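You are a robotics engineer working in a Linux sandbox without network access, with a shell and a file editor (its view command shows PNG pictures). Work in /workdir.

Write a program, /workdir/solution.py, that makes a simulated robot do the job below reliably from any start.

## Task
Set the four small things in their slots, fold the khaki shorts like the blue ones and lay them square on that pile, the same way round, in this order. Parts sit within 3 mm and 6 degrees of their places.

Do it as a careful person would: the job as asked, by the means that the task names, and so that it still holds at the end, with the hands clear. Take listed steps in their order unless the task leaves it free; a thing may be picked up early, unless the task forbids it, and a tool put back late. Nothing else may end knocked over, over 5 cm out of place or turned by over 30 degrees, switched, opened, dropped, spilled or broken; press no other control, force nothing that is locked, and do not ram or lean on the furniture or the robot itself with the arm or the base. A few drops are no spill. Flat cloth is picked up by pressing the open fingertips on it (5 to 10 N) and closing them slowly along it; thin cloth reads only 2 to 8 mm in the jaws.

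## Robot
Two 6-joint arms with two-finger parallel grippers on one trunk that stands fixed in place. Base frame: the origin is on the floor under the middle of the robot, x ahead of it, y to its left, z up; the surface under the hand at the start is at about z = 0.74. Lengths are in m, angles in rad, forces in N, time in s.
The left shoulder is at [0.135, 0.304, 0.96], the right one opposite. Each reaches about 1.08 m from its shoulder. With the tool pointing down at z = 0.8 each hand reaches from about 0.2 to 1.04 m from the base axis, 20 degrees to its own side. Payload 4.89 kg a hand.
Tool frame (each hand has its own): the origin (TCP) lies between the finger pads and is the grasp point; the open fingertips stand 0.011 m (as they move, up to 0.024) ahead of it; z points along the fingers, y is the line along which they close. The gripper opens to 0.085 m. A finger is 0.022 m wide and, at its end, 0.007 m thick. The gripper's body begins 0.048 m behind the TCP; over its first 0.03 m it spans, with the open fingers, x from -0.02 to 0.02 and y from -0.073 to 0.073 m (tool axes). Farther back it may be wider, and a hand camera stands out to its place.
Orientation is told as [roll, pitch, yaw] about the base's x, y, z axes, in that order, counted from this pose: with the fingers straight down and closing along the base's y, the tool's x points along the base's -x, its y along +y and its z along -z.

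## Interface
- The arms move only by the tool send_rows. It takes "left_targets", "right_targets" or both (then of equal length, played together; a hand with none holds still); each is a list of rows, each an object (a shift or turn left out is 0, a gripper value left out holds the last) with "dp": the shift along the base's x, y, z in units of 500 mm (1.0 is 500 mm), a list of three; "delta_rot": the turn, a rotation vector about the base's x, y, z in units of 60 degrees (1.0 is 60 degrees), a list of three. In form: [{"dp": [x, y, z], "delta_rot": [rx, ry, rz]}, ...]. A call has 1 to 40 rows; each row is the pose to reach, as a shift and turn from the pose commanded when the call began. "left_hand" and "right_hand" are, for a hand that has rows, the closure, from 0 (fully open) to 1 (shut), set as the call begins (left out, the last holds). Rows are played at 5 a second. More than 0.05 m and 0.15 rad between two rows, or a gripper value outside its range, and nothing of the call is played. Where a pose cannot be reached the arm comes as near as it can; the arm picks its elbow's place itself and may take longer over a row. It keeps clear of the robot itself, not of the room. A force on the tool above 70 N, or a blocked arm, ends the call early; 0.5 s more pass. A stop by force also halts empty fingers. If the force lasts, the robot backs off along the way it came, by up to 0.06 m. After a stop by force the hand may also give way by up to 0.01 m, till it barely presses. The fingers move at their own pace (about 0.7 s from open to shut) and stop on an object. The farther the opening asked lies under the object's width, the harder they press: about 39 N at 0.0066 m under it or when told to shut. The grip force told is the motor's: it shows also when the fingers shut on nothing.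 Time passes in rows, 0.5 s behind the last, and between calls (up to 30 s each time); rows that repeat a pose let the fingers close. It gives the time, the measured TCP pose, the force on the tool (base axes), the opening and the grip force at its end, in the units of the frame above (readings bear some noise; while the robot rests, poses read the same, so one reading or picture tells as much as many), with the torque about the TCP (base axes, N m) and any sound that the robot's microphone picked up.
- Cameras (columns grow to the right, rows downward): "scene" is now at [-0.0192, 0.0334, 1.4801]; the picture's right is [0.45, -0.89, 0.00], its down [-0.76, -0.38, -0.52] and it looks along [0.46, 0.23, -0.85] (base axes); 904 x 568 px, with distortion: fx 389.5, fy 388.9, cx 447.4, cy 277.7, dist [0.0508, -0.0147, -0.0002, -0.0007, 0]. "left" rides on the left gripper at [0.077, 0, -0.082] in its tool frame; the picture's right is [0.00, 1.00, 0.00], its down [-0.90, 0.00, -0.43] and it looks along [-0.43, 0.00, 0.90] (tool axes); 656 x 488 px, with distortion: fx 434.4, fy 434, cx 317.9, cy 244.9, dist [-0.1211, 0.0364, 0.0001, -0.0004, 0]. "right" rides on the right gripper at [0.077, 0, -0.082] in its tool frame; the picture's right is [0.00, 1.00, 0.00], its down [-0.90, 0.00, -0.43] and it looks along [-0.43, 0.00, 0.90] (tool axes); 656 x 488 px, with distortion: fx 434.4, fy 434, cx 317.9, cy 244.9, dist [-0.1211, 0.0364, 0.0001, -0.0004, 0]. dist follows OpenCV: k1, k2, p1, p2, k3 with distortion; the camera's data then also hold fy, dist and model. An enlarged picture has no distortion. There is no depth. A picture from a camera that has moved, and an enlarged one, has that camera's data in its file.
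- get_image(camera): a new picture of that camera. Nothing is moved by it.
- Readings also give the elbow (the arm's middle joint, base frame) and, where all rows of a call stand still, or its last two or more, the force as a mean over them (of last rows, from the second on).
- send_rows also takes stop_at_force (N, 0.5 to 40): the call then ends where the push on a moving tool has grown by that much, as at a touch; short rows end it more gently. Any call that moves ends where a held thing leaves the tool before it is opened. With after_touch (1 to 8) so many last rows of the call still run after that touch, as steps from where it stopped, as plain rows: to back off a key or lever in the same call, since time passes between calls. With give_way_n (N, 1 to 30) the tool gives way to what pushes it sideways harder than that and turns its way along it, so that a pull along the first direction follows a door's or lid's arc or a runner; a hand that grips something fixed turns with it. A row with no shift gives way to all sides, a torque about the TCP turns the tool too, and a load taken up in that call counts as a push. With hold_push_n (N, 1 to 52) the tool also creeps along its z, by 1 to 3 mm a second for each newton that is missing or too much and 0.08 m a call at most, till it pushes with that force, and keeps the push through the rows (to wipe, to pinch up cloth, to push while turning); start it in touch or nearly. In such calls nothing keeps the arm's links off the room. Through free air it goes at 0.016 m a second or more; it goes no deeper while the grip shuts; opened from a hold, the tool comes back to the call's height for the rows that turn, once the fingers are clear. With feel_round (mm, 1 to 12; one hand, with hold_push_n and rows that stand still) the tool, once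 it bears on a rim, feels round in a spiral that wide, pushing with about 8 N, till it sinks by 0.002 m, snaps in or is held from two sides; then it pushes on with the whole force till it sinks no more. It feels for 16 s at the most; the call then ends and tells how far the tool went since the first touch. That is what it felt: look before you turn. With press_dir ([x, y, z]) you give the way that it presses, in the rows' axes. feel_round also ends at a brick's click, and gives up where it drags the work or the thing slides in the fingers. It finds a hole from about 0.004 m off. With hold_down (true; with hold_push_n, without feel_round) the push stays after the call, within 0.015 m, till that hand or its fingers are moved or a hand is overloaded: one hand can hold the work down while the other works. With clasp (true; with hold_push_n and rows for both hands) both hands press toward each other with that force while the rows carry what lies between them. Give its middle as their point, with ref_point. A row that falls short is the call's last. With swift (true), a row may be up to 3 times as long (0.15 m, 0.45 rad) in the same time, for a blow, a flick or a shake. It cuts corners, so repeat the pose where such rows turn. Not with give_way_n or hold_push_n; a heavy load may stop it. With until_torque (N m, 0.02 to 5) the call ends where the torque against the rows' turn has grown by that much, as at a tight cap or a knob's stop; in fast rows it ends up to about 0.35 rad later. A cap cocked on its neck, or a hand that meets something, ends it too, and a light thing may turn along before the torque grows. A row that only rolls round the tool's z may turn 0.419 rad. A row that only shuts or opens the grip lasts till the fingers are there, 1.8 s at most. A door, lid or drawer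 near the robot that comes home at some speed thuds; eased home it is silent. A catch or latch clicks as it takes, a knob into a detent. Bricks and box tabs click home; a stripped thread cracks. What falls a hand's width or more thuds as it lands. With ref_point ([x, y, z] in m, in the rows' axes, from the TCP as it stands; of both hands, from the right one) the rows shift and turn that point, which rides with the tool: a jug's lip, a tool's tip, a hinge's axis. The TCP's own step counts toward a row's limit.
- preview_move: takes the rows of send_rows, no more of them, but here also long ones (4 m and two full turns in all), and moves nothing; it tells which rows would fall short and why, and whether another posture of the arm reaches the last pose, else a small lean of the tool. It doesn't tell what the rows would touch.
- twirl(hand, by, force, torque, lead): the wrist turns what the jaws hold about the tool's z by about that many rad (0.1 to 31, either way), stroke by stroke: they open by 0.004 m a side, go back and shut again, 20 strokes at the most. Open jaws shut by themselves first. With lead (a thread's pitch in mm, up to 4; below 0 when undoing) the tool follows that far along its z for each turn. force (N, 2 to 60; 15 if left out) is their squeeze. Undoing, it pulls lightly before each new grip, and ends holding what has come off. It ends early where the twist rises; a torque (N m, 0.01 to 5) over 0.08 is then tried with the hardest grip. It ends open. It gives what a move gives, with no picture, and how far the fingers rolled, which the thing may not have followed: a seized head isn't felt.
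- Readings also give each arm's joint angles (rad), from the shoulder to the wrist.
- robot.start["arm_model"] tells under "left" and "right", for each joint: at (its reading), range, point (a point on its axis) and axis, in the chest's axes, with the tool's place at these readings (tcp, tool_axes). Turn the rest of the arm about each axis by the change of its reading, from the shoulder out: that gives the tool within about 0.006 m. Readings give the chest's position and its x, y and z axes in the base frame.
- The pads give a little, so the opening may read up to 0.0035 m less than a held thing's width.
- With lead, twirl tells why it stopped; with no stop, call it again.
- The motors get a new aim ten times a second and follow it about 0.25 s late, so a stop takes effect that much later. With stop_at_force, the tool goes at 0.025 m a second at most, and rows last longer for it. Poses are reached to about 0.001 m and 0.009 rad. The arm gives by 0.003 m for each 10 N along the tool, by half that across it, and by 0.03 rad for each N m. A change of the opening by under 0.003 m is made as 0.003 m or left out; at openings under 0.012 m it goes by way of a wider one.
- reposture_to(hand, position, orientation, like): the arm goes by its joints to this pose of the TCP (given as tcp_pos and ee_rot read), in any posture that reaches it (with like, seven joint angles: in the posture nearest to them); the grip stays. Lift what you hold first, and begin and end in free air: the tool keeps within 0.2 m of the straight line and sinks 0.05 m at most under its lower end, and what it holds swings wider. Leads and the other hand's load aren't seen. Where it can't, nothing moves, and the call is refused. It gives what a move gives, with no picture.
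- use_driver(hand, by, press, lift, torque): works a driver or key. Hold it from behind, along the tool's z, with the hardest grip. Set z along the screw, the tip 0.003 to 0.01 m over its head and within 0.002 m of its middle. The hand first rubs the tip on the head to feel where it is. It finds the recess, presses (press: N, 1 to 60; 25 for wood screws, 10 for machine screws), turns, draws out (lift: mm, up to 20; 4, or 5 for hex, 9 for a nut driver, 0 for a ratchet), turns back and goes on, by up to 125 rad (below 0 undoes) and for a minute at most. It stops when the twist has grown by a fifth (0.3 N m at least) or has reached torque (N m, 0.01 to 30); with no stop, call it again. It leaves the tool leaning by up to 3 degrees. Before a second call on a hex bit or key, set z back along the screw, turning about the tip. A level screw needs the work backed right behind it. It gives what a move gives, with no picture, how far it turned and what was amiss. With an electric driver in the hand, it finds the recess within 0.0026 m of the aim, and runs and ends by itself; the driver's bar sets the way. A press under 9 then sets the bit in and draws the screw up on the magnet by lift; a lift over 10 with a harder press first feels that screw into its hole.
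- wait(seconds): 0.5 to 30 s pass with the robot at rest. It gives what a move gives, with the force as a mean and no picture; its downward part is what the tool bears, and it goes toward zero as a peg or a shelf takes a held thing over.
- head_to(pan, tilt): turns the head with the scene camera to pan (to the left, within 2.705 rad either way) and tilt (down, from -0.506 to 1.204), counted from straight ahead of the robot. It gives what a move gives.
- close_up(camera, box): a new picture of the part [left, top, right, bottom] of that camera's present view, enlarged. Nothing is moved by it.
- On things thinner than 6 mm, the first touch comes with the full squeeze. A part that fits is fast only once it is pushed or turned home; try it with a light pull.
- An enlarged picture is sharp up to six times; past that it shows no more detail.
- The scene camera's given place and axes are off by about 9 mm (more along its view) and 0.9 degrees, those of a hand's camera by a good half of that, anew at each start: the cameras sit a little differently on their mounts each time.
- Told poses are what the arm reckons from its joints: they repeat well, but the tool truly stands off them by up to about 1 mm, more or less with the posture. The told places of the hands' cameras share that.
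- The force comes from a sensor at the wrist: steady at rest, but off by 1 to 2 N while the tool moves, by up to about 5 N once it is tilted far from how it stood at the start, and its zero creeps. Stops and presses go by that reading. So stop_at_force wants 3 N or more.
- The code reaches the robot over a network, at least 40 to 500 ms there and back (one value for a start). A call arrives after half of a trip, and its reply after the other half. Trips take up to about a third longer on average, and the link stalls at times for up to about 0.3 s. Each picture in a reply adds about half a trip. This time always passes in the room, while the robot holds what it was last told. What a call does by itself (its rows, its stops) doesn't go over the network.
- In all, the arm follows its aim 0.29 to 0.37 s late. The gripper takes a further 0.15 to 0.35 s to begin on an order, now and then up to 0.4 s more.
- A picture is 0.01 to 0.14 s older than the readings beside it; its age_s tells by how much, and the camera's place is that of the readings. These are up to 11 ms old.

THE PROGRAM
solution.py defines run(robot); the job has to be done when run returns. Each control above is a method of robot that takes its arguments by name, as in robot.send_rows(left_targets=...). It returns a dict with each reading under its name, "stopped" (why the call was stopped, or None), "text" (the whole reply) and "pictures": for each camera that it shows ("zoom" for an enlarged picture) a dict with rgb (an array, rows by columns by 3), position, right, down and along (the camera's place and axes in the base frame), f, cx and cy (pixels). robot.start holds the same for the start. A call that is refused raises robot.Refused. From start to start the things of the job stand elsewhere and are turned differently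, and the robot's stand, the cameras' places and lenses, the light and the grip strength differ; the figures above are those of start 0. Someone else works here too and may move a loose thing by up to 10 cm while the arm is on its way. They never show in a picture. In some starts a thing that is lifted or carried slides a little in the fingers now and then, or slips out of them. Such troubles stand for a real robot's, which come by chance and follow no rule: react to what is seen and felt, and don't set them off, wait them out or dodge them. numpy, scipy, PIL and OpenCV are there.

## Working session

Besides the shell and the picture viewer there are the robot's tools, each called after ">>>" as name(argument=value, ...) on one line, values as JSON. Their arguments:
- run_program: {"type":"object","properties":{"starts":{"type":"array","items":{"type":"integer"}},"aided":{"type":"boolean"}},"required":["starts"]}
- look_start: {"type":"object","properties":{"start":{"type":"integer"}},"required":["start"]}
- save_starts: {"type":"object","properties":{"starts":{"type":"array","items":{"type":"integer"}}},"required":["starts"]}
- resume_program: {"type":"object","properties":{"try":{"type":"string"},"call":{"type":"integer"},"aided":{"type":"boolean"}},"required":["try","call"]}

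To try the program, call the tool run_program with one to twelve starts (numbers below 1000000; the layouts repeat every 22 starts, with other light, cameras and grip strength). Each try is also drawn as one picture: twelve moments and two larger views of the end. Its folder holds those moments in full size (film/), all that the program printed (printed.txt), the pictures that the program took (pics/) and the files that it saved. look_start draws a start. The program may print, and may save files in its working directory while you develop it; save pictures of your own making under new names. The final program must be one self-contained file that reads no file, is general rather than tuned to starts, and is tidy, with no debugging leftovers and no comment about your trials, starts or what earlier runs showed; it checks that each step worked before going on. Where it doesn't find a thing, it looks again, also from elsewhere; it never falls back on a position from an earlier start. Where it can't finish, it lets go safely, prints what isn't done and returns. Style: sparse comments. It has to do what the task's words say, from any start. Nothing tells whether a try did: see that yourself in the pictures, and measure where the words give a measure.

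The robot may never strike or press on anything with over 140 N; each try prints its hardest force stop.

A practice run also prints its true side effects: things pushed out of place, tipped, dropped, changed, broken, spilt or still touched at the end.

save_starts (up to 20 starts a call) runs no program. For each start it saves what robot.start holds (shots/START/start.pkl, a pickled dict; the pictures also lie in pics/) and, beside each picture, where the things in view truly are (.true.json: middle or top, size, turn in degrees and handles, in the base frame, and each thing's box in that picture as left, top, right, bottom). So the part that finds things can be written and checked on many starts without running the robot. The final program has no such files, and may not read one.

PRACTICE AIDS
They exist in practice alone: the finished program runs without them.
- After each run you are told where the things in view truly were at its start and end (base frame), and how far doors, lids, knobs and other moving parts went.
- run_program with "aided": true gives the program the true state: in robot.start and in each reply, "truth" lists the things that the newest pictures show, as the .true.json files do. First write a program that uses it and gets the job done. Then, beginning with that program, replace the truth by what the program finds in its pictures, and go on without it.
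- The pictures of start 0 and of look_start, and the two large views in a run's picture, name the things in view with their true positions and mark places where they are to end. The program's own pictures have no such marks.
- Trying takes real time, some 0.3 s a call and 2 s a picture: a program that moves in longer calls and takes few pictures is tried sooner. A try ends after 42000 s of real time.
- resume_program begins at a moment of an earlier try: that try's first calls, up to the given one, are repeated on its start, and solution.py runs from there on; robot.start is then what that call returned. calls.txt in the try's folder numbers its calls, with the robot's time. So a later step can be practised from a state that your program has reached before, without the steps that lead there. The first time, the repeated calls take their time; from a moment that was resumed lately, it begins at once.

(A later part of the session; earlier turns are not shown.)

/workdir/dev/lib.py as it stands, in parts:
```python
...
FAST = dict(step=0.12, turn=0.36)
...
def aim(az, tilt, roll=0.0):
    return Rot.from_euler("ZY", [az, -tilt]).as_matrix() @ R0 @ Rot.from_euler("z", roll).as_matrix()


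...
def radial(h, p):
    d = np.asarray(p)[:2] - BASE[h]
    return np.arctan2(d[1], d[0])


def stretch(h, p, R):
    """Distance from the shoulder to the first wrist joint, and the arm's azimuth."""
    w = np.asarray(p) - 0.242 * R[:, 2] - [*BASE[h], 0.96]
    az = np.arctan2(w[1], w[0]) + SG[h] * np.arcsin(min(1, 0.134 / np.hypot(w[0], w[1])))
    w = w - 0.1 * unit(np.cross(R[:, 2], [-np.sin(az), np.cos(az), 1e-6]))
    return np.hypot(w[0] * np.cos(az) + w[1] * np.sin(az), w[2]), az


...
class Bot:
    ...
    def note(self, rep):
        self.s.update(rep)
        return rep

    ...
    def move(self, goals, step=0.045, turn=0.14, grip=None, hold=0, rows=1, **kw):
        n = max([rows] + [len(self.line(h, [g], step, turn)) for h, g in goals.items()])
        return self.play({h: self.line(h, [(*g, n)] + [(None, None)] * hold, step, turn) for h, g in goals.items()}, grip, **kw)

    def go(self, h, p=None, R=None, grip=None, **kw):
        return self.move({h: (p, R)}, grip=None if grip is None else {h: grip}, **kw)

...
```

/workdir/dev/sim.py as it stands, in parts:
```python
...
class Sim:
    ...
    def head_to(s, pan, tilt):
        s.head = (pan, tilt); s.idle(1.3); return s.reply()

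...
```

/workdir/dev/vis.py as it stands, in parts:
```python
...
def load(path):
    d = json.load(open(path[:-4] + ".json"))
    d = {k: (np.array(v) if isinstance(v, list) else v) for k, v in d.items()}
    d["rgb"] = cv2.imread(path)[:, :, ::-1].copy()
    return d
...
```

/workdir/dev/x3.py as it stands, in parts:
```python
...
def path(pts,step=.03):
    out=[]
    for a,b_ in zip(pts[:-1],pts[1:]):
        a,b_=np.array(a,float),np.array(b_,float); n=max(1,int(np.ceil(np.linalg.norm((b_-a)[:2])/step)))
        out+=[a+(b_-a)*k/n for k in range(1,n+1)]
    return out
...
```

```bash
cd /workdir; cat dev/vis.py dev/rp.py dev/mont.py dev/kin.py; sed -n 1,120p dev/cloth.py
```

```text
import json, numpy as np, cv2
def load(path):
    d = json.load(open(path[:-4] + ".json"))
    d = {k: (np.array(v) if isinstance(v, list) else v) for k, v in d.items()}
    d["rgb"] = cv2.imread(path)[:, :, ::-1].copy()
    return d
def project(p, X):
    X = np.asarray(X, float) - p["position"]
    z = X @ p["along"]; z = np.where(z < 1e-3, 1e-3, z)
    x, y = X @ p["right"] / z, X @ p["down"] / z
    d = p.get("dist")
    if d is not None:
        r2 = np.minimum(x * x + y * y, 2.5)
        k = 1 + d[0] * r2 + d[1] * r2 ** 2 + d[4] * r2 ** 3
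        x, y = x * k + 2 * d[2] * x * y + d[3] * (r2 + 2 * x * x), y * k + d[2] * (r2 + 2 * y * y) + 2 * d[3] * x * y
    return np.stack([p["f"] * x + p["cx"], p.get("fy", p["f"]) * y + p["cy"]], -1)
def ortho(p, x0, x1, y0, y1, z, res=0.001):
    xs = np.arange(x1, x0, -res); ys = np.arange(y1, y0, -res)
    X = np.stack(np.broadcast_arrays(xs[:, None], ys[None, :], z), -1)
    uv = project(p, X).astype(np.float32)
    return cv2.remap(p["rgb"], uv[..., 0], uv[..., 1], cv2.INTER_LINEAR)
def grid(im, x1, y1, res, step=0.05):
    im = im.copy()
    for k in range(int(im.shape[0] * res / step) + 1):
        r = int(round(k * step / res)); cv2.line(im, (0, r), (8, r), (0, 255, 0)); cv2.putText(im, f"{x1 - k * step:.2f}", (10, r + 4), 0, 0.4, (0, 255, 0))
    for k in range(int(im.shape[1] * res / step) + 1):
        c = int(round(k * step / res)); cv2.line(im, (c, 0), (c, 8), (0, 255, 0)); cv2.putText(im, f"{y1 - k * step:.2f}", (c - 14, 20), 0, 0.4, (0, 255, 0))
    return im
"""Pictures of a run by the log's phases: rp.py RUN COLS WIDTH 'phase:cam:k,...' starts..."""
import glob, re, sys, os, cv2, numpy as np
from mont import mont
def pics(run, s):
    d = f"/workdir/runs/{run}_start{s}"
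    T = [float(l.split()[1]) for l in open(d + "/calls.txt") if "get_image" in l or "close_up" in l]
    F = [f for f in sorted(glob.glob(d + "/pics/*.png")) if not os.path.basename(f).startswith("000")]
    return list(zip(T, F))
def after(run, s, phase, cam, k=0, nth=0):
    L = [float(m.group(1)) for l in open(f"/workdir/runs/{run}_start{s}/log.txt") for m in [re.match(r"\[([\d.]+)\|\d+\] (.*?) \|", l)] if m and m.group(2).startswith(phase)]
    if not L: return None
    t = L[nth]
    F = [f for tt, f in pics(run, s) if tt >= t - 0.06 and f.endswith(cam + ".png")]
    return F[k] if k < len(F) else None
if __name__ == "__main__":
    run, cols, w, spec = sys.argv[1:5]; out = []
    for s in sys.argv[5:]:
        for q in spec.split(","):
            q = q.split(":"); f = after(run, s, q[0].replace("_", " "), q[1], *map(int, q[2:]))
            out.append(f or np.zeros((488, 656, 3), np.uint8))
    mont(out, "/workdir/pics/m.png", int(cols), int(w))
import sys, cv2, numpy as np, os
def mont(files, out, cols=2, w=800):
    ims = []
    for f in files:
        im = cv2.imread(f) if isinstance(f, str) else f
        im = cv2.resize(im, (w, int(im.shape[0] * w / im.shape[1])), interpolation=cv2.INTER_AREA)
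        if isinstance(f, str):
            cv2.putText(im, "/".join(f.split("/")[-3::2])[:-4], (5, 18), 0, 0.55, (0, 255, 0), 1, cv2.LINE_AA)
        ims.append(im)
    rows = []
    for i in range(0, len(ims), cols):
        r = ims[i:i + cols]
        H = max(x.shape[0] for x in r)
        r = [np.pad(x, ((0, H - x.shape[0]), (0, 0), (0, 0))) for x in r]
        r += [np.zeros_like(r[0])] * (cols - len(r))
        rows.append(np.hstack(r))
    cv2.imwrite(out, np.vstack(rows))
if __name__ == "__main__":
    mont(sys.argv[3:], "/workdir/pics/m.png", int(sys.argv[1]), int(sys.argv[2]))
import numpy as np, pickle
from scipy.spatial.transform import Rotation as Rot
AM = pickle.load(open("/workdir/shots/0/start.pkl", "rb"))["arm_model"]
CH = np.array([0, 0, 0.96])
IDX = [0, 1, 3, 4, 5, 6]

def rod(a, t):
    K = np.array([[0, -a[2], a[1]], [a[2], 0, -a[0]], [-a[1], a[0], 0]])
    return np.eye(3) + np.sin(t) * K + (1 - np.cos(t)) * K @ K

class Arm:
    def __init__(s, h, am=AM):
        m = am[h]
        s.at = np.array(m["at"])[IDX]; s.rng = np.array(m["range"])[IDX]
        s.pt = np.array(m["point"])[IDX] + CH; s.ax = np.array(m["axis"])[IDX]
        s.ax /= np.linalg.norm(s.ax, axis=1)[:, None]
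        s.tcp = np.array(m["tcp"]) + CH; s.R = np.array(m["tool_axes"]).T
    def fk(s, q):
        R, t = np.eye(3), np.zeros(3); P, A = [], []
        for i in range(6):
            P.append(R @ s.pt[i] + t); A.append(R @ s.ax[i])
            Q = rod(s.ax[i], q[i] - s.at[i])
            t = t + R @ (s.pt[i] - Q @ s.pt[i]); R = R @ Q
        return R @ s.tcp + t, R @ s.R, np.array(P), np.array(A)
    def ik(s, p, R, q, n=60):
        q = np.array(q, float)
        for _ in range(n):
            x, Q, P, A = s.fk(q)
            e = np.r_[p - x, 0.3 * Rot.from_matrix(R @ Q.T).as_rotvec()]
            if np.linalg.norm(e) < 1e-4: break
            J = np.vstack([np.cross(A, x - P).T, 0.3 * A.T])
            d = J.T @ np.linalg.solve(J @ J.T + 1e-4 * np.eye(6), e)
            q = np.clip(q + d * min(1, 0.3 / np.abs(d).max()), s.rng[:, 0], s.rng[:, 1])
        return q, np.linalg.norm(e)
import numpy as np
from jit import jit
EX, EY, EZ = (1.0, 0.0, 0.0, 0.0), (0.0, 1.0, 0.0, 0.0), (0.0, 0.0, 1.0, 0.0)
ZERO = (0.0, 0.0, 0.0, 0.0)
MAXP = 30000


@jit
def broad(x: "V", n: "i", T: "I", nt: "i", E: "I", ne: "i", lo: "V", hi: "V", skip: "I", r: "f", P: "I", cnt: "I"):
    m = 0
    for t in range(nt):
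        a = T[3 * t]; b = T[3 * t + 1]; c = T[3 * t + 2]
        l = min(x[a], x[b], x[c]) - r; h = max(x[a], x[b], x[c]) + r
        for i in range(n):
            if hmax(max(l - x[i], x[i] - h)) < 0.0:
                if skip[i * n + a] + skip[i * n + b] + skip[i * n + c] == 0 and m < MAXP:
                    e0 = x[b] - x[a]; e1 = x[c] - x[a]; q = x[i] - x[a]
                    nn = cross(e0, e1); A = dot(nn, nn); d = dot(q, nn)
                    if d * d < r * r * A:
                        v = dot(cross(q, e1), nn) / A; w = dot(cross(e0, q), nn) / A
                        if min(v, w, 1.0 - v - w) > -0.3:
                            P[4 * m] = i; P[4 * m + 1] = a; P[4 * m + 2] = b; P[4 * m + 3] = c; m += 1
    cnt[0] = m
    for t in range(ne):
        lo[t] = min(x[E[2 * t]], x[E[2 * t + 1]]); hi[t] = max(x[E[2 * t]], x[E[2 * t + 1]])
    for t in range(ne):
        l = lo[t] - r; h = hi[t] + r; a = E[2 * t]; b = E[2 * t + 1]
        for i in range(t):
            if hmax(max(l - hi[i], lo[i] - h)) < 0.0:
                c = E[2 * i]; f = E[2 * i + 1]
                if skip[a * n + c] + skip[a * n + f] + skip[b * n + c] + skip[b * n + f] == 0 and m < MAXP:
                    e0 = x[b] - x[a]; e1 = x[f] - x[c]; q = x[c] - x[a]
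                    nn = cross(e0, e1); A = dot(nn, nn); d = dot(q, nn)
                    if d * d < r * r * A and A > 0.01 * dot(e0, e0) * dot(e1, e1):
                        v = dot(cross(q, e1), nn) / A; w = dot(cross(q, e0), nn) / A
                        if min(v, w) > -0.2 and max(v, w) < 1.2:
                            P[4 * m] = a; P[4 * m + 1] = b; P[4 * m + 2] = c; P[4 * m + 3] = f; m += 1
    cnt[1] = m


@jit
def step(x: "V", o: "V", vel: "V", nrm: "V", n: "i", T: "I", nt: "i", E: "I", L: "F", ne: "i", B: "I", K: "F", nb: "i", P: "I", cnt: "I",
         G: "I", GW: "V", GA: "V", GB: "V", GN: "V", ng: "i", box: "V", nbox: "i",
         dt: "f", sub: "i", alpha: "f", damp: "f", air: "f", bdamp: "f", th: "f", mu: "f", mus: "f", comp: "f"):
    for i in range(n):
        nrm[i] = ZERO
    for t in range(nt):
        a = T[3 * t]; b = T[3 * t + 1]; c = T[3 * t + 2]
        nn = cross(x[b] - x[a], x[c] - x[a]); nrm[a] += nn; nrm[b] += nn; nrm[c] += nn
    for i in range(n):
        nn = nrm[i] / sqrt(dot(nrm[i], nrm[i]) + 1e-20); d = dot(nn, vel[i])
        vel[i] = vel[i] * (1.0 - damp * dt * sub) - nn * d * abs(d) * air * dt * sub
    for it in range(sub):
        for t in range(nb):
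            a = B[4 * t]; b = B[4 * t + 1]; c = B[4 * t + 2]; f = B[4 * t + 3]
            k0 = K[4 * t]; k1 = K[4 * t + 1]; k2 = K[4 * t + 2]; k3 = K[4 * t + 3]
            q = (x[a] * k0 + x[b] * k1 + x[c] * k2 + x[f] * k3 + (vel[a] * k0 + vel[b] * k1 + vel[c] * k2 + vel[f] * k3) * bdamp) * dt
            vel[a] -= q * k0; vel[b] -= q * k1; vel[c] -= q * k2; vel[f] -= q * k3
        for i in range(n):
            o[i] = x[i]; x[i] += (vel[i] - EZ * 9.81 * dt) * dt
        for t in range(ne):
            a = E[2 * t]; b = E[2 * t + 1]; q = x[b] - x[a]
            d = 1.0 - L[t] / sqrt(dot(q, q))
            q = q * max(d, d * comp) * alpha
            x[a] += q; x[b] -= q
        for t in range(cnt[1]):
            a = P[4 * t]; b = P[4 * t + 1]; c = P[4 * t + 2]; f = P[4 * t + 3]
            if t < cnt[0]:
                e0 = x[c] - x[b]; e1 = x[f] - x[b]; q = x[a] - x[b]
                nn = cross(e0, e1); A = dot(nn, nn); d = dot(q, nn)
                if d * d > th * th * A:
                    continue
                k2 = dot(cross(q, e1), nn) / A; k3 = dot(cross(e0, q), nn) / A; k1 = 1.0 - k2 - k3
                if min(k1, k2, k3) < -0.03:
                    continue
                k0 = 1.0; k1 = -k1; k2 = -k2; k3 = -k3
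            else:
                e0 = x[b] - x[a]; e1 = x[f] - x[c]; q = x[c] - x[a]
                nn = cross(e0, e1); A = dot(nn, nn) + 1e-24; d = dot(q, nn)
                if d * d > th * th * A:
                    continue
                k1 = dot(cross(q, e1), nn) / A; k3 = dot(cross(q, e0), nn) / A
                if min(k1, k3) < 0.0 or max(k1, k3) > 1.0:
                    continue
                k0 = 1.0 - k1; k2 = k3 - 1.0; k3 = -k3
            nn = nn / sqrt(A)
            q = x[a] * k0 + x[b] * k1 + x[c] * k2 + x[f] * k3
            e0 = o[a] * k0 + o[b] * k1 + o[c] * k2 + o[f] * k3
            if dot(e0, nn) < 0.0:
                nn = -nn
            d = min(th - dot(q, nn), 0.0004)
            if d > 0.0:
                e1 = q - e0; e1 = e1 - nn * dot(e1, nn)
                q = (nn * d - e1 * min(1.0, mus * d / sqrt(dot(e1, e1) + 1e-24))) / (k0 * k0 + k1 * k1 + k2 * k2 + k3 * k3) * 0.7
                x[a] += q * k0; x[b] += q * k1; x[c] += q * k2; x[f] += q * k3
        for t in range(ng):
            a = G[4 * t]; b = G[4 * t + 1]; c = G[4 * t + 2]
            k0 = GW[t].x; k1 = GW[t].y; k2 = GW[t].z
            q = GA[t] + (GB[t] - GA[t]) * ((it + 1) / sub) - (x[a] * k0 + x[b] * k1 + x[c] * k2)
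            if G[4 * t + 3] == 1:
                q = GN[t] * max(0.0, dot(q, GN[t]))
            if G[4 * t + 3] == 2:
                q = q - EZ * q.z
            q = q * min(0.5, 0.001 / sqrt(dot(q, q) + 1e-24)) / (k0 * k0 + k1 * k1 + k2 * k2)
            x[a] += q * k0; x[b] += q * k1; x[c] += q * k2
        for t in range(nbox):
            cen = box[4 * t]; half = box[4 * t + 1]; ax = box[4 * t + 2]; ay = box[4 * t + 3]; r = 0.007
            for i in range(n):
                q = x[i] - cen
                if q.z < half.z + r:
                    q = EX * dot(q, ax) + EY * dot(q, ay) + EZ * q.z
                    q = q - min(half, max(-half, q)); A = sqrt(dot(q, q))
                    if A < r and A > 1e-9:
                        nn = (ax * q.x + ay * q.y + EZ * q.z) / A; d = min(r - A, 0.0005)
                        e1 = x[i] - o[i]; e1 = e1 - nn * dot(e1, nn)
                        x[i] += nn * d - e1 * min(1.0, mu * d / sqrt(dot(e1, e1) + 1e-24))
        for i in range(n):
            vel[i] = (x[i] - o[i]) / dt
```

View /workdir/start0/pics/000_scene.png

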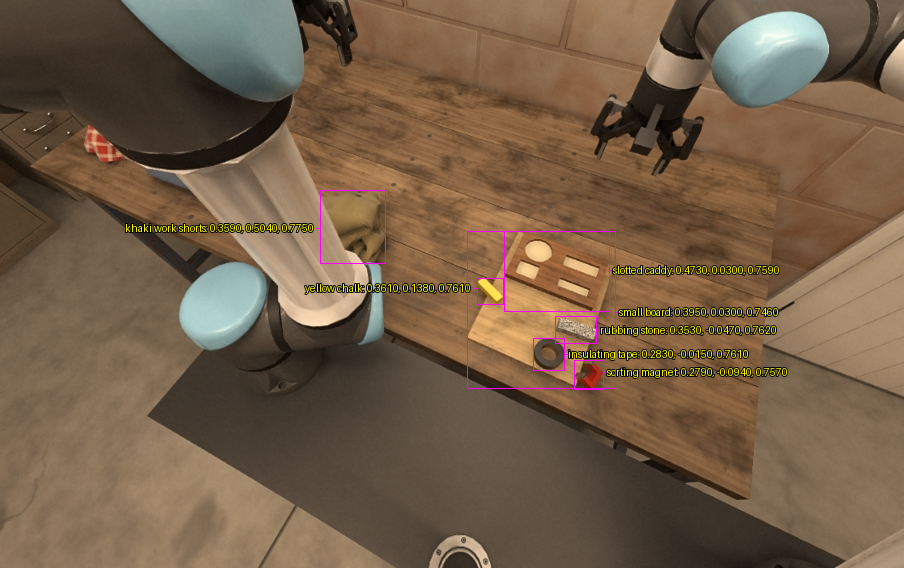

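```bash
cd /workdir
ls shots/0 shots/0/pics; cat shots/0/pics/000_scene.true.json | head -c 2500; echo; python3 - <<'E'
import json,glob
for s in range(22):
    T={}
    for f in glob.glob(f'/workdir/shots/{s}/pics/*.true.json'):
        d=json.load(open(f)); d=d if isinstance(d,list) else d.get('things',d)
        for t in d: T[t['name']]=t
    b=T.get('small board')
    if not b: print(s,'no board',list(T)); continue
    o=[]
    for n in ('sorting magnet','yellow chalk','insulating tape','rubbing stone'):
        t=T.get(n)
        if t: o.append(f"{n.split()[1][:3]} {t['centre'][0]-b['centre'][0]:+.3f},{t['centre'][1]-b['centre'][1]:+.3f},{t['centre'][2]:.3f} y{t.get('yaw',0):.0f} t{t.get('tilt',0):.0f}")
    print(s,b['centre'][:2],' | '.join(o))
E
ls runs
```

```text
shots/0:
pics
start.pkl

shots/0/pics:
000_left.json
000_left.png
000_left.true.json
000_right.json
000_right.png
000_right.true.json
000_scene.json
000_scene.png
000_scene.true.json
{"time_s": 0.0, "things": [{"name": "sorting magnet", "centre": [0.279, -0.094, 0.757], "size": [0.04, 0.033, 0.02], "yaw": -13.0, "tilt": 33, "foot_top_z": [0.74, 0.775], "box": [574, 360, 603, 389]}, {"name": "yellow chalk", "centre": [0.361, 0.138, 0.761], "size": [0.06, 0.018, 0.018], "yaw": 65.0, "tilt": 0, "foot_top_z": [0.752, 0.77], "box": [477, 278, 503, 304]}, {"name": "insulating tape", "centre": [0.283, -0.015, 0.761], "size": [0.056, 0.056, 0.019], "yaw": -90.0, "tilt": 0, "foot_top_z": [0.752, 0.771], "box": [533, 338, 564, 370]}, {"name": "rubbing stone", "centre": [0.353, -0.047, 0.762], "size": [0.07, 0.025, 0.02], "yaw": 94.0, "tilt": 0, "foot_top_z": [0.752, 0.772], "box": [555, 316, 596, 343]}, {"name": "khaki work shorts", "centre": [0.359, 0.504, 0.775], "corners": [[0.236, 0.557, 0.75], [0.314, 0.397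, 0.75], [0.483, 0.53, 0.758], [0.405, 0.635, 0.752]], "top_z": 0.868, "own_corners": [[0.407, 0.49, 0.741], [0.4, 0.611, 0.741], [0.291, 0.62, 0.744], [0.267, 0.472, 0.743]], "lies_open": 0.17, "neck": [0.338, 0.576, 0.741], "box": [320, 190, 385, 263]}, {"name": "slotted caddy", "centre": [0.473, 0.03, 0.759], "size": [0.19, 0.124, 0.015], "yaw": -90.0, "tilt": 0, "foot_top_z": [0.752, 0.767], "box": [504, 231, 609, 311]}, {"name": "small board", "centre": [0.395, 0.03, 0.746], "size": [0.22, 0.29, 0.012], "yaw": -90.0, "tilt": 0, "foot_top_z": [0.74, 0.752], "box": [467, 231, 615, 388]}]}
0 [0.395, 0.03] mag -0.116,-0.124,0.757 y-13 t33 | cha -0.034,+0.108,0.761 y65 t0 | tap -0.112,-0.045,0.761 y-90 t0 | sto -0.042,-0.077,0.762 y94 t0
1 [0.495, 0.03] mag -0.036,-0.060,0.762 y-78 t0 | cha +0.017,+0.130,0.749 y-175 t90 | tap -0.108,-0.096,0.761 y30 t0 | sto -0.099,+0.037,0.762 y42 t0
2 [0.395, 0.13] mag -0.037,-0.122,0.758 y102 t22 | cha -0.058,+0.125,0.757 y130 t16 | tap -0.145,-0.101,0.759 y82 t21 | sto -0.104,+0.005,0.762 y-146 t0
3 [0.445, 0.18] mag -0.035,-0.028,0.762 y125 t0 | cha -0.023,+0.097,0.761 y52 t0 | tap -0.120,-0.104,0.761 y-66 t0 | sto -0.123,+0.074,0.762 y99 t0
4 no board ['sorting magnet', 'yellow chalk', 'insulating tape', 'rubbing stone', 'khaki work shorts']
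5 [0.745, 0.08] mag -0.119,-0.119,0.757 y54 t23 | cha -0.019,+0.065,0.761 y-99 t0 | tap -0.112,-0.045,0.761 y-90 t0 | sto -0.134,+0.050,0.762 y-24 t0
6 [0.495, 0.08] mag -0.091,+0.023,0.762 y-172 t0 | cha -0.052,+0.120,0.758 y84 t18 | tap -0.098,-0.100,0.761 y-170 t0 | sto -0.122,+0.081,0.762 y154 t0
7 [0.445, 0.08] mag -0.119,-0.026,0.762 y11 t0 | cha -0.017,+0.024,0.761 y-73 t0 | tap -0.123,-0.094,0.761 y-107 t0 | sto -0.136,+0.082,0.762 y-3 t0
8 [0.445, 0.08] mag -0.119,+0.106,0.762 y-167 t0 | cha -0.015,+0.096,0.761 y-81 t0 | tap -0.142,-0.006,0.761 y113 t0 | sto -0.141,-0.125,0.755 y-10 t32
9 [0.395, 0.13] mag -0.027,-0.100,0.762 y116 t0 | cha -0.029,+0.077,0.761 y127 t0 | tap -0.152,-0.095,0.759 y103 t21 | sto -0.127,+0.086,0.762 y-131 t0
10 [0.495, 0.13] mag -0.028,-0.109,0.762 y-177 t0 | cha -0.036,+0.050,0.761 y-98 t0 | tap -0.068,-0.037,0.761 y-18 t0 | sto -0.131,+0.137,0.752 y-180 t90
11 [0.445, 0.08] mag -0.104,-0.124,0.757 y94 t23 | cha -0.036,+0.050,0.761 y-98 t0 | tap -0.130,+0.102,0.761 y-6 t0 | sto -0.131,+0.030,0.762 y6 t0
12 [0.845, 0.08] mag -0.049,-0.090,0.762 y-12 t0 | cha -0.019,-0.017,0.761 y72 t0 | tap -0.133,-0.076,0.761 y-136 t0 | sto -0.140,+0.053,0.762 y133 t0
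13 [0.395, 0.13] mag -0.026,-0.115,0.761 y46 t27 | cha -0.036,+0.050,0.761 y-98 t0 | tap -0.112,-0.045,0.761 y-90 t0 | sto -0.144,+0.043,0.762 y-125 t0
14 [0.495, 0.23] mag -0.048,+0.123,0.757 y-14 t23 | cha -0.102,+0.022,0.761 y15 t0 | tap -0.051,-0.096,0.761 y-164 t0 | sto -0.134,+0.123,0.759 y-137 t16
15 [0.845, 0.08] mag -0.090,+0.047,0.762 y-84 t0 | cha -0.036,+0.050,0.761 y-98 t0 | tap -0.136,-0.049,0.761 y-36 t0 | sto -0.178,+0.065,0.752 y-85 t90
16 [0.745, 0.08] mag -0.105,-0.042,0.762 y-47 t0 | cha -0.129,+0.134,0.749 y21 t90 | tap -0.099,+0.035,0.761 y69 t0 | sto -0.038,+0.134,0.752 y-5 t90
17 [0.495, 0.08] mag -0.103,-0.141,0.756 y-3 t90 | cha -0.034,+0.092,0.761 y-94 t0 | tap -0.051,-0.001,0.761 y126 t0 | sto -0.143,+0.084,0.762 y-18 t0
18 [0.495, 0.13] mag -0.015,-0.105,0.762 y-84 t0 | cha -0.168,+0.008,0.749 y-90 t90 | tap -0.154,-0.096,0.758 y1 t20 | sto -0.089,+0.009,0.762 y169 t0
19 [0.445, 0.08] mag -0.036,-0.060,0.762 y-78 t0 | cha -0.040,+0.104,0.761 y-21 t0 | tap -0.086,+0.028,0.761 y62 t0 | sto -0.130,+0.120,0.760 y52 t16
20 [0.445, 0.08] mag -0.099,-0.139,0.756 y15 t90 | cha -0.045,+0.099,0.761 y-121 t0 | tap -0.060,-0.037,0.761 y-73 t0 | sto -0.136,+0.050,0.762 y-84 t0
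21 [0.445, 0.18] mag -0.025,+0.000,0.762 y-127 t0 | cha -0.038,+0.121,0.758 y-43 t20 | tap -0.077,-0.078,0.761 y-10 t0 | sto -0.121,+0.123,0.758 y-157 t20
002_start1
004_start0
005_start0
006_start12
006_start14
006_start17
006_start4
006_start5
006_start9
007_start15
007_start21
008_start0
008_start110
008_start22
008_start28
008_start31
008_start44
008_start50
008_start53
008_start6
008_start66
008_start88
008_start9
009_start110
009_start12
009_start132
009_start14
009_start15
009_start17
009_start5
009_start6
009_start66
009_start7
009_start88
009_start9
```

```bash
cd /workdir; ls runs/004_start0 runs/004_start0/pics runs/006_start17/pics runs/007_start15/pics; cat runs/006_start17/solution.py | head -60; ls pics look* 2>/dev/null | head -40
```

```text
runs/004_start0:
calls.txt
film
film.png
pics
printed.txt
solution.py

runs/004_start0/pics:
000_left.json
000_left.png
000_right.json
000_right.png
000_scene.json
000_scene.png
002_left.json
002_left.png
005_left.json
005_left.png
007_right.json
007_right.png

runs/006_start17/pics:
000_left.json
000_left.png
000_right.json
000_right.png
000_scene.json
000_scene.png
002_left.json
002_left.png
003_right.json
003_right.png

runs/007_start15/pics:
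000_left.json
000_left.png
000_right.json
000_right.png
000_scene.json
000_scene.png
002_left.json
002_left.png
003_right.json
003_right.png
import sys, os, time, json
sys.path.insert(0, "/workdir/dev")
from lib import *

def run(robot):
    t0 = time.time()
    b = Bot(robot)
    T = {t["name"]: t for t in robot.start["truth"]}
    bx, by, _ = T["small board"]["centre"]
    far = bx > 0.6
    b.move({"left": ([min(bx + 0.05, 0.78), by + 0.78, 1.15], ori(0, 0.1 if far else 0.44)),
            "right": ([min(bx + 0.03, 0.76), by, 1.02], ori(0, 0.15 if far else 0.44))})
    b.pic("left"); b.pic("right")
    out = {"truth": b.s["truth"], "t0": t0, "t1": time.time()}
    json.dump(out, open("out.json", "w"))
    print(round(t0) % 10000, round(time.time()) % 10000, [(t["centre"], t["yaw"]) for t in b.s["truth"] if t["name"].startswith("folded")], bx, by)
pics:
a.png
m.png
m0.jpg
m1.jpg
m2.jpg
```

```bash
cd /workdir; python3 dev/mont.py 2 656 runs/006_start17/pics/003_right.png runs/007_start15/pics/003_right.png runs/006_start9/pics/003_right.png runs/007_start21/pics/003_right.png; cat runs/006_start17/pics/003_right.json
```

```text
{"position": [0.4895, 0.0798, 1.1259], "right": [-0.0011, 1.0, 0.0015], "down": [1.0, 0.0011, 0.008], "along": [0.008, 0.0015, -1.0], "f": 434.4, "cx": 317.9, "cy": 244.9, "fy": 434.0, "dist": [-0.1211, 0.0364, 0.0001, -0.0004, 0], "model": "radial", "age_s": 0.108}
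```

View /workdir/pics/m.png

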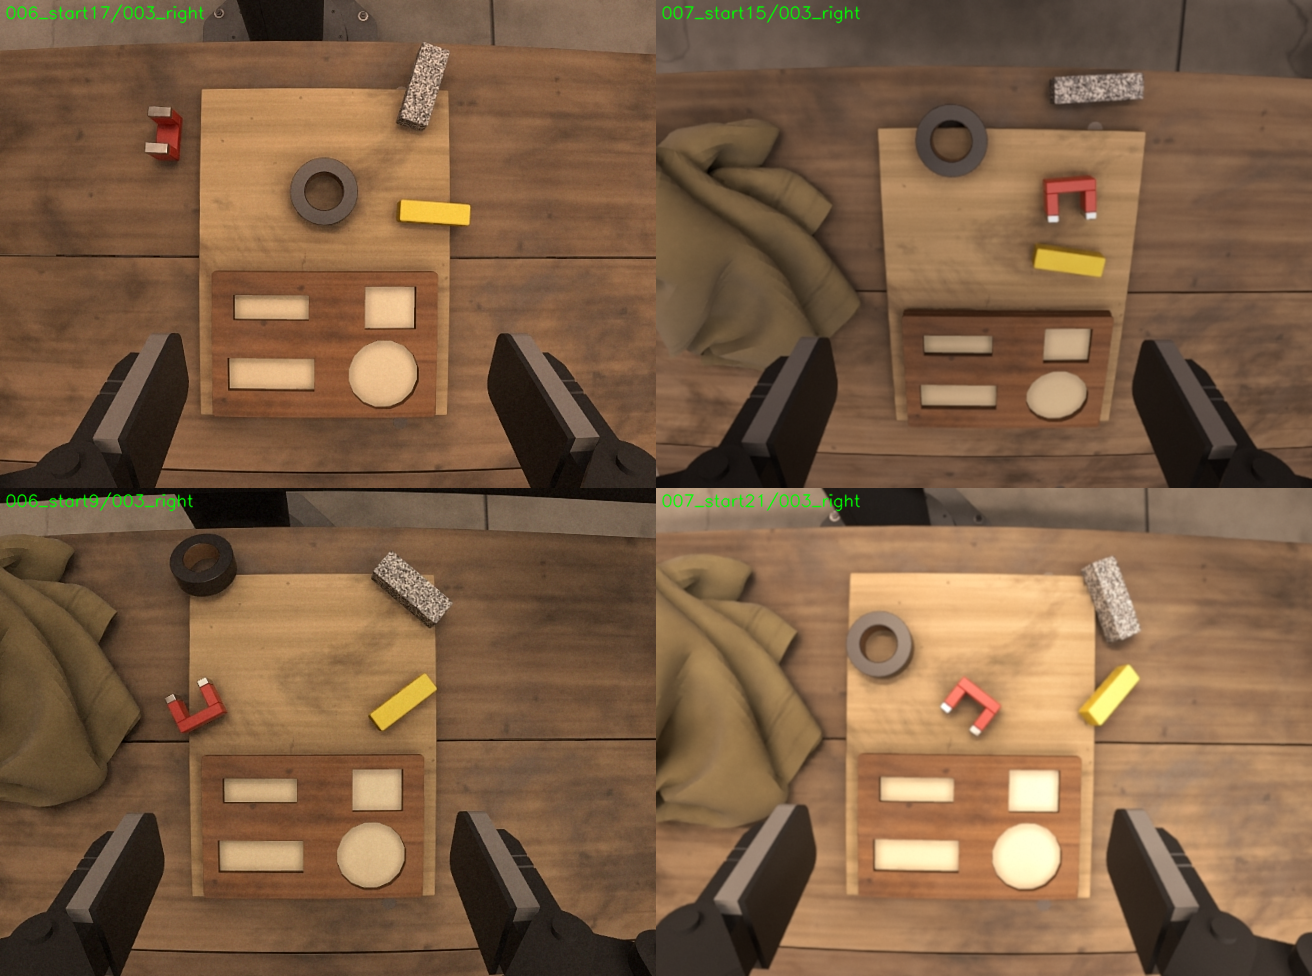

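```bash
cd /workdir; cat > solution.py <<'E'
import sys, os, json
sys.path.insert(0, "/workdir/dev")
from lib import *

def eye(h, p, dist, turn=0.0, lean=0.44):
    az = radial(h, p)
    for a in np.arange(0, 1.2, 0.04):
        R = Rot.from_rotvec(a * np.array([np.sin(az), -np.cos(az), 0])).as_matrix() @ aim(az + turn, lean - 0.44)
        q = np.asarray(p) - R @ (np.array([0.077, 0, -0.082]) + dist * np.array([-0.43, 0, 0.9]))
        if stretch(h, q, R)[0] < 0.79: break
    return q, R

def run(robot):
    b = Bot(robot); out = []
    def pic(cam, tag):
        b.pic(cam); out.append(dict(tag=tag, cam=cam, truth=b.s.get("truth"), tcp=b.s.get(cam + "_tcp_pos"), rot=b.s.get(cam + "_ee_rot"), q=b.s.get(cam + "_joint angles")))
        return {t["name"]: t for t in b.s["truth"]}
    park = {"left": ([0.45, 0.62, 1.15], aim(0.3, 0)), "right": ([0.4, -0.6, 1.1], aim(-0.3, 0))}
    b.move(park, **FAST); b.note(robot.head_to(pan=0.15, tilt=0.85))
    T = pic("scene", "survey")
    c = np.array(T["slotted caddy"]["centre"]); c[2] = 0.767
    for h in ("right", "left"):
        for k, (d, turn, lean) in enumerate([(0.22, -1.2, 0.35), (0.24, 1.2, 0.35), (0.36, 0, 0.1)]):
            b.go(h, *eye(h, c, d, turn, lean), **FAST); pic(h, f"cal{k}")
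        if h == "right": b.move({h: park[h]}, **FAST)
    b.go("left", *eye("left", c + [-0.14, 0, -0.01], 0.4, 0.5, 0.0), **FAST); T.update(pic("left", "over"))
    for n in ("sorting magnet", "yellow chalk", "insulating tape", "rubbing stone"):
        for k, (turn, lean) in enumerate([(-0.3, 0.5), (0.9, 0.4)]):
            b.go("left", *eye("left", T[n]["centre"], 0.2, turn, lean), **FAST); pic("left", n.split()[1] + str(k))
    b.go("left", *eye("left", c + [-0.1, 0.42, -0.02], 0.55, 0, 0.1), **FAST); pic("left", "mid")
    b.go("left", *eye("left", c + [0.0, 0.85, -0.02], 0.55, 0, 0.1), **FAST); T = pic("left", "pile0")
    t = max((t for t in b.s["truth"] if t["name"].startswith("folded")), key=lambda t: t["centre"][2])
    b.go("left", *eye("left", t["centre"], 0.4, 0, 0.0), **FAST); pic("left", "pile1")
    json.dump(out, open("out.json", "w"))
E
```

```text
(no output)
```

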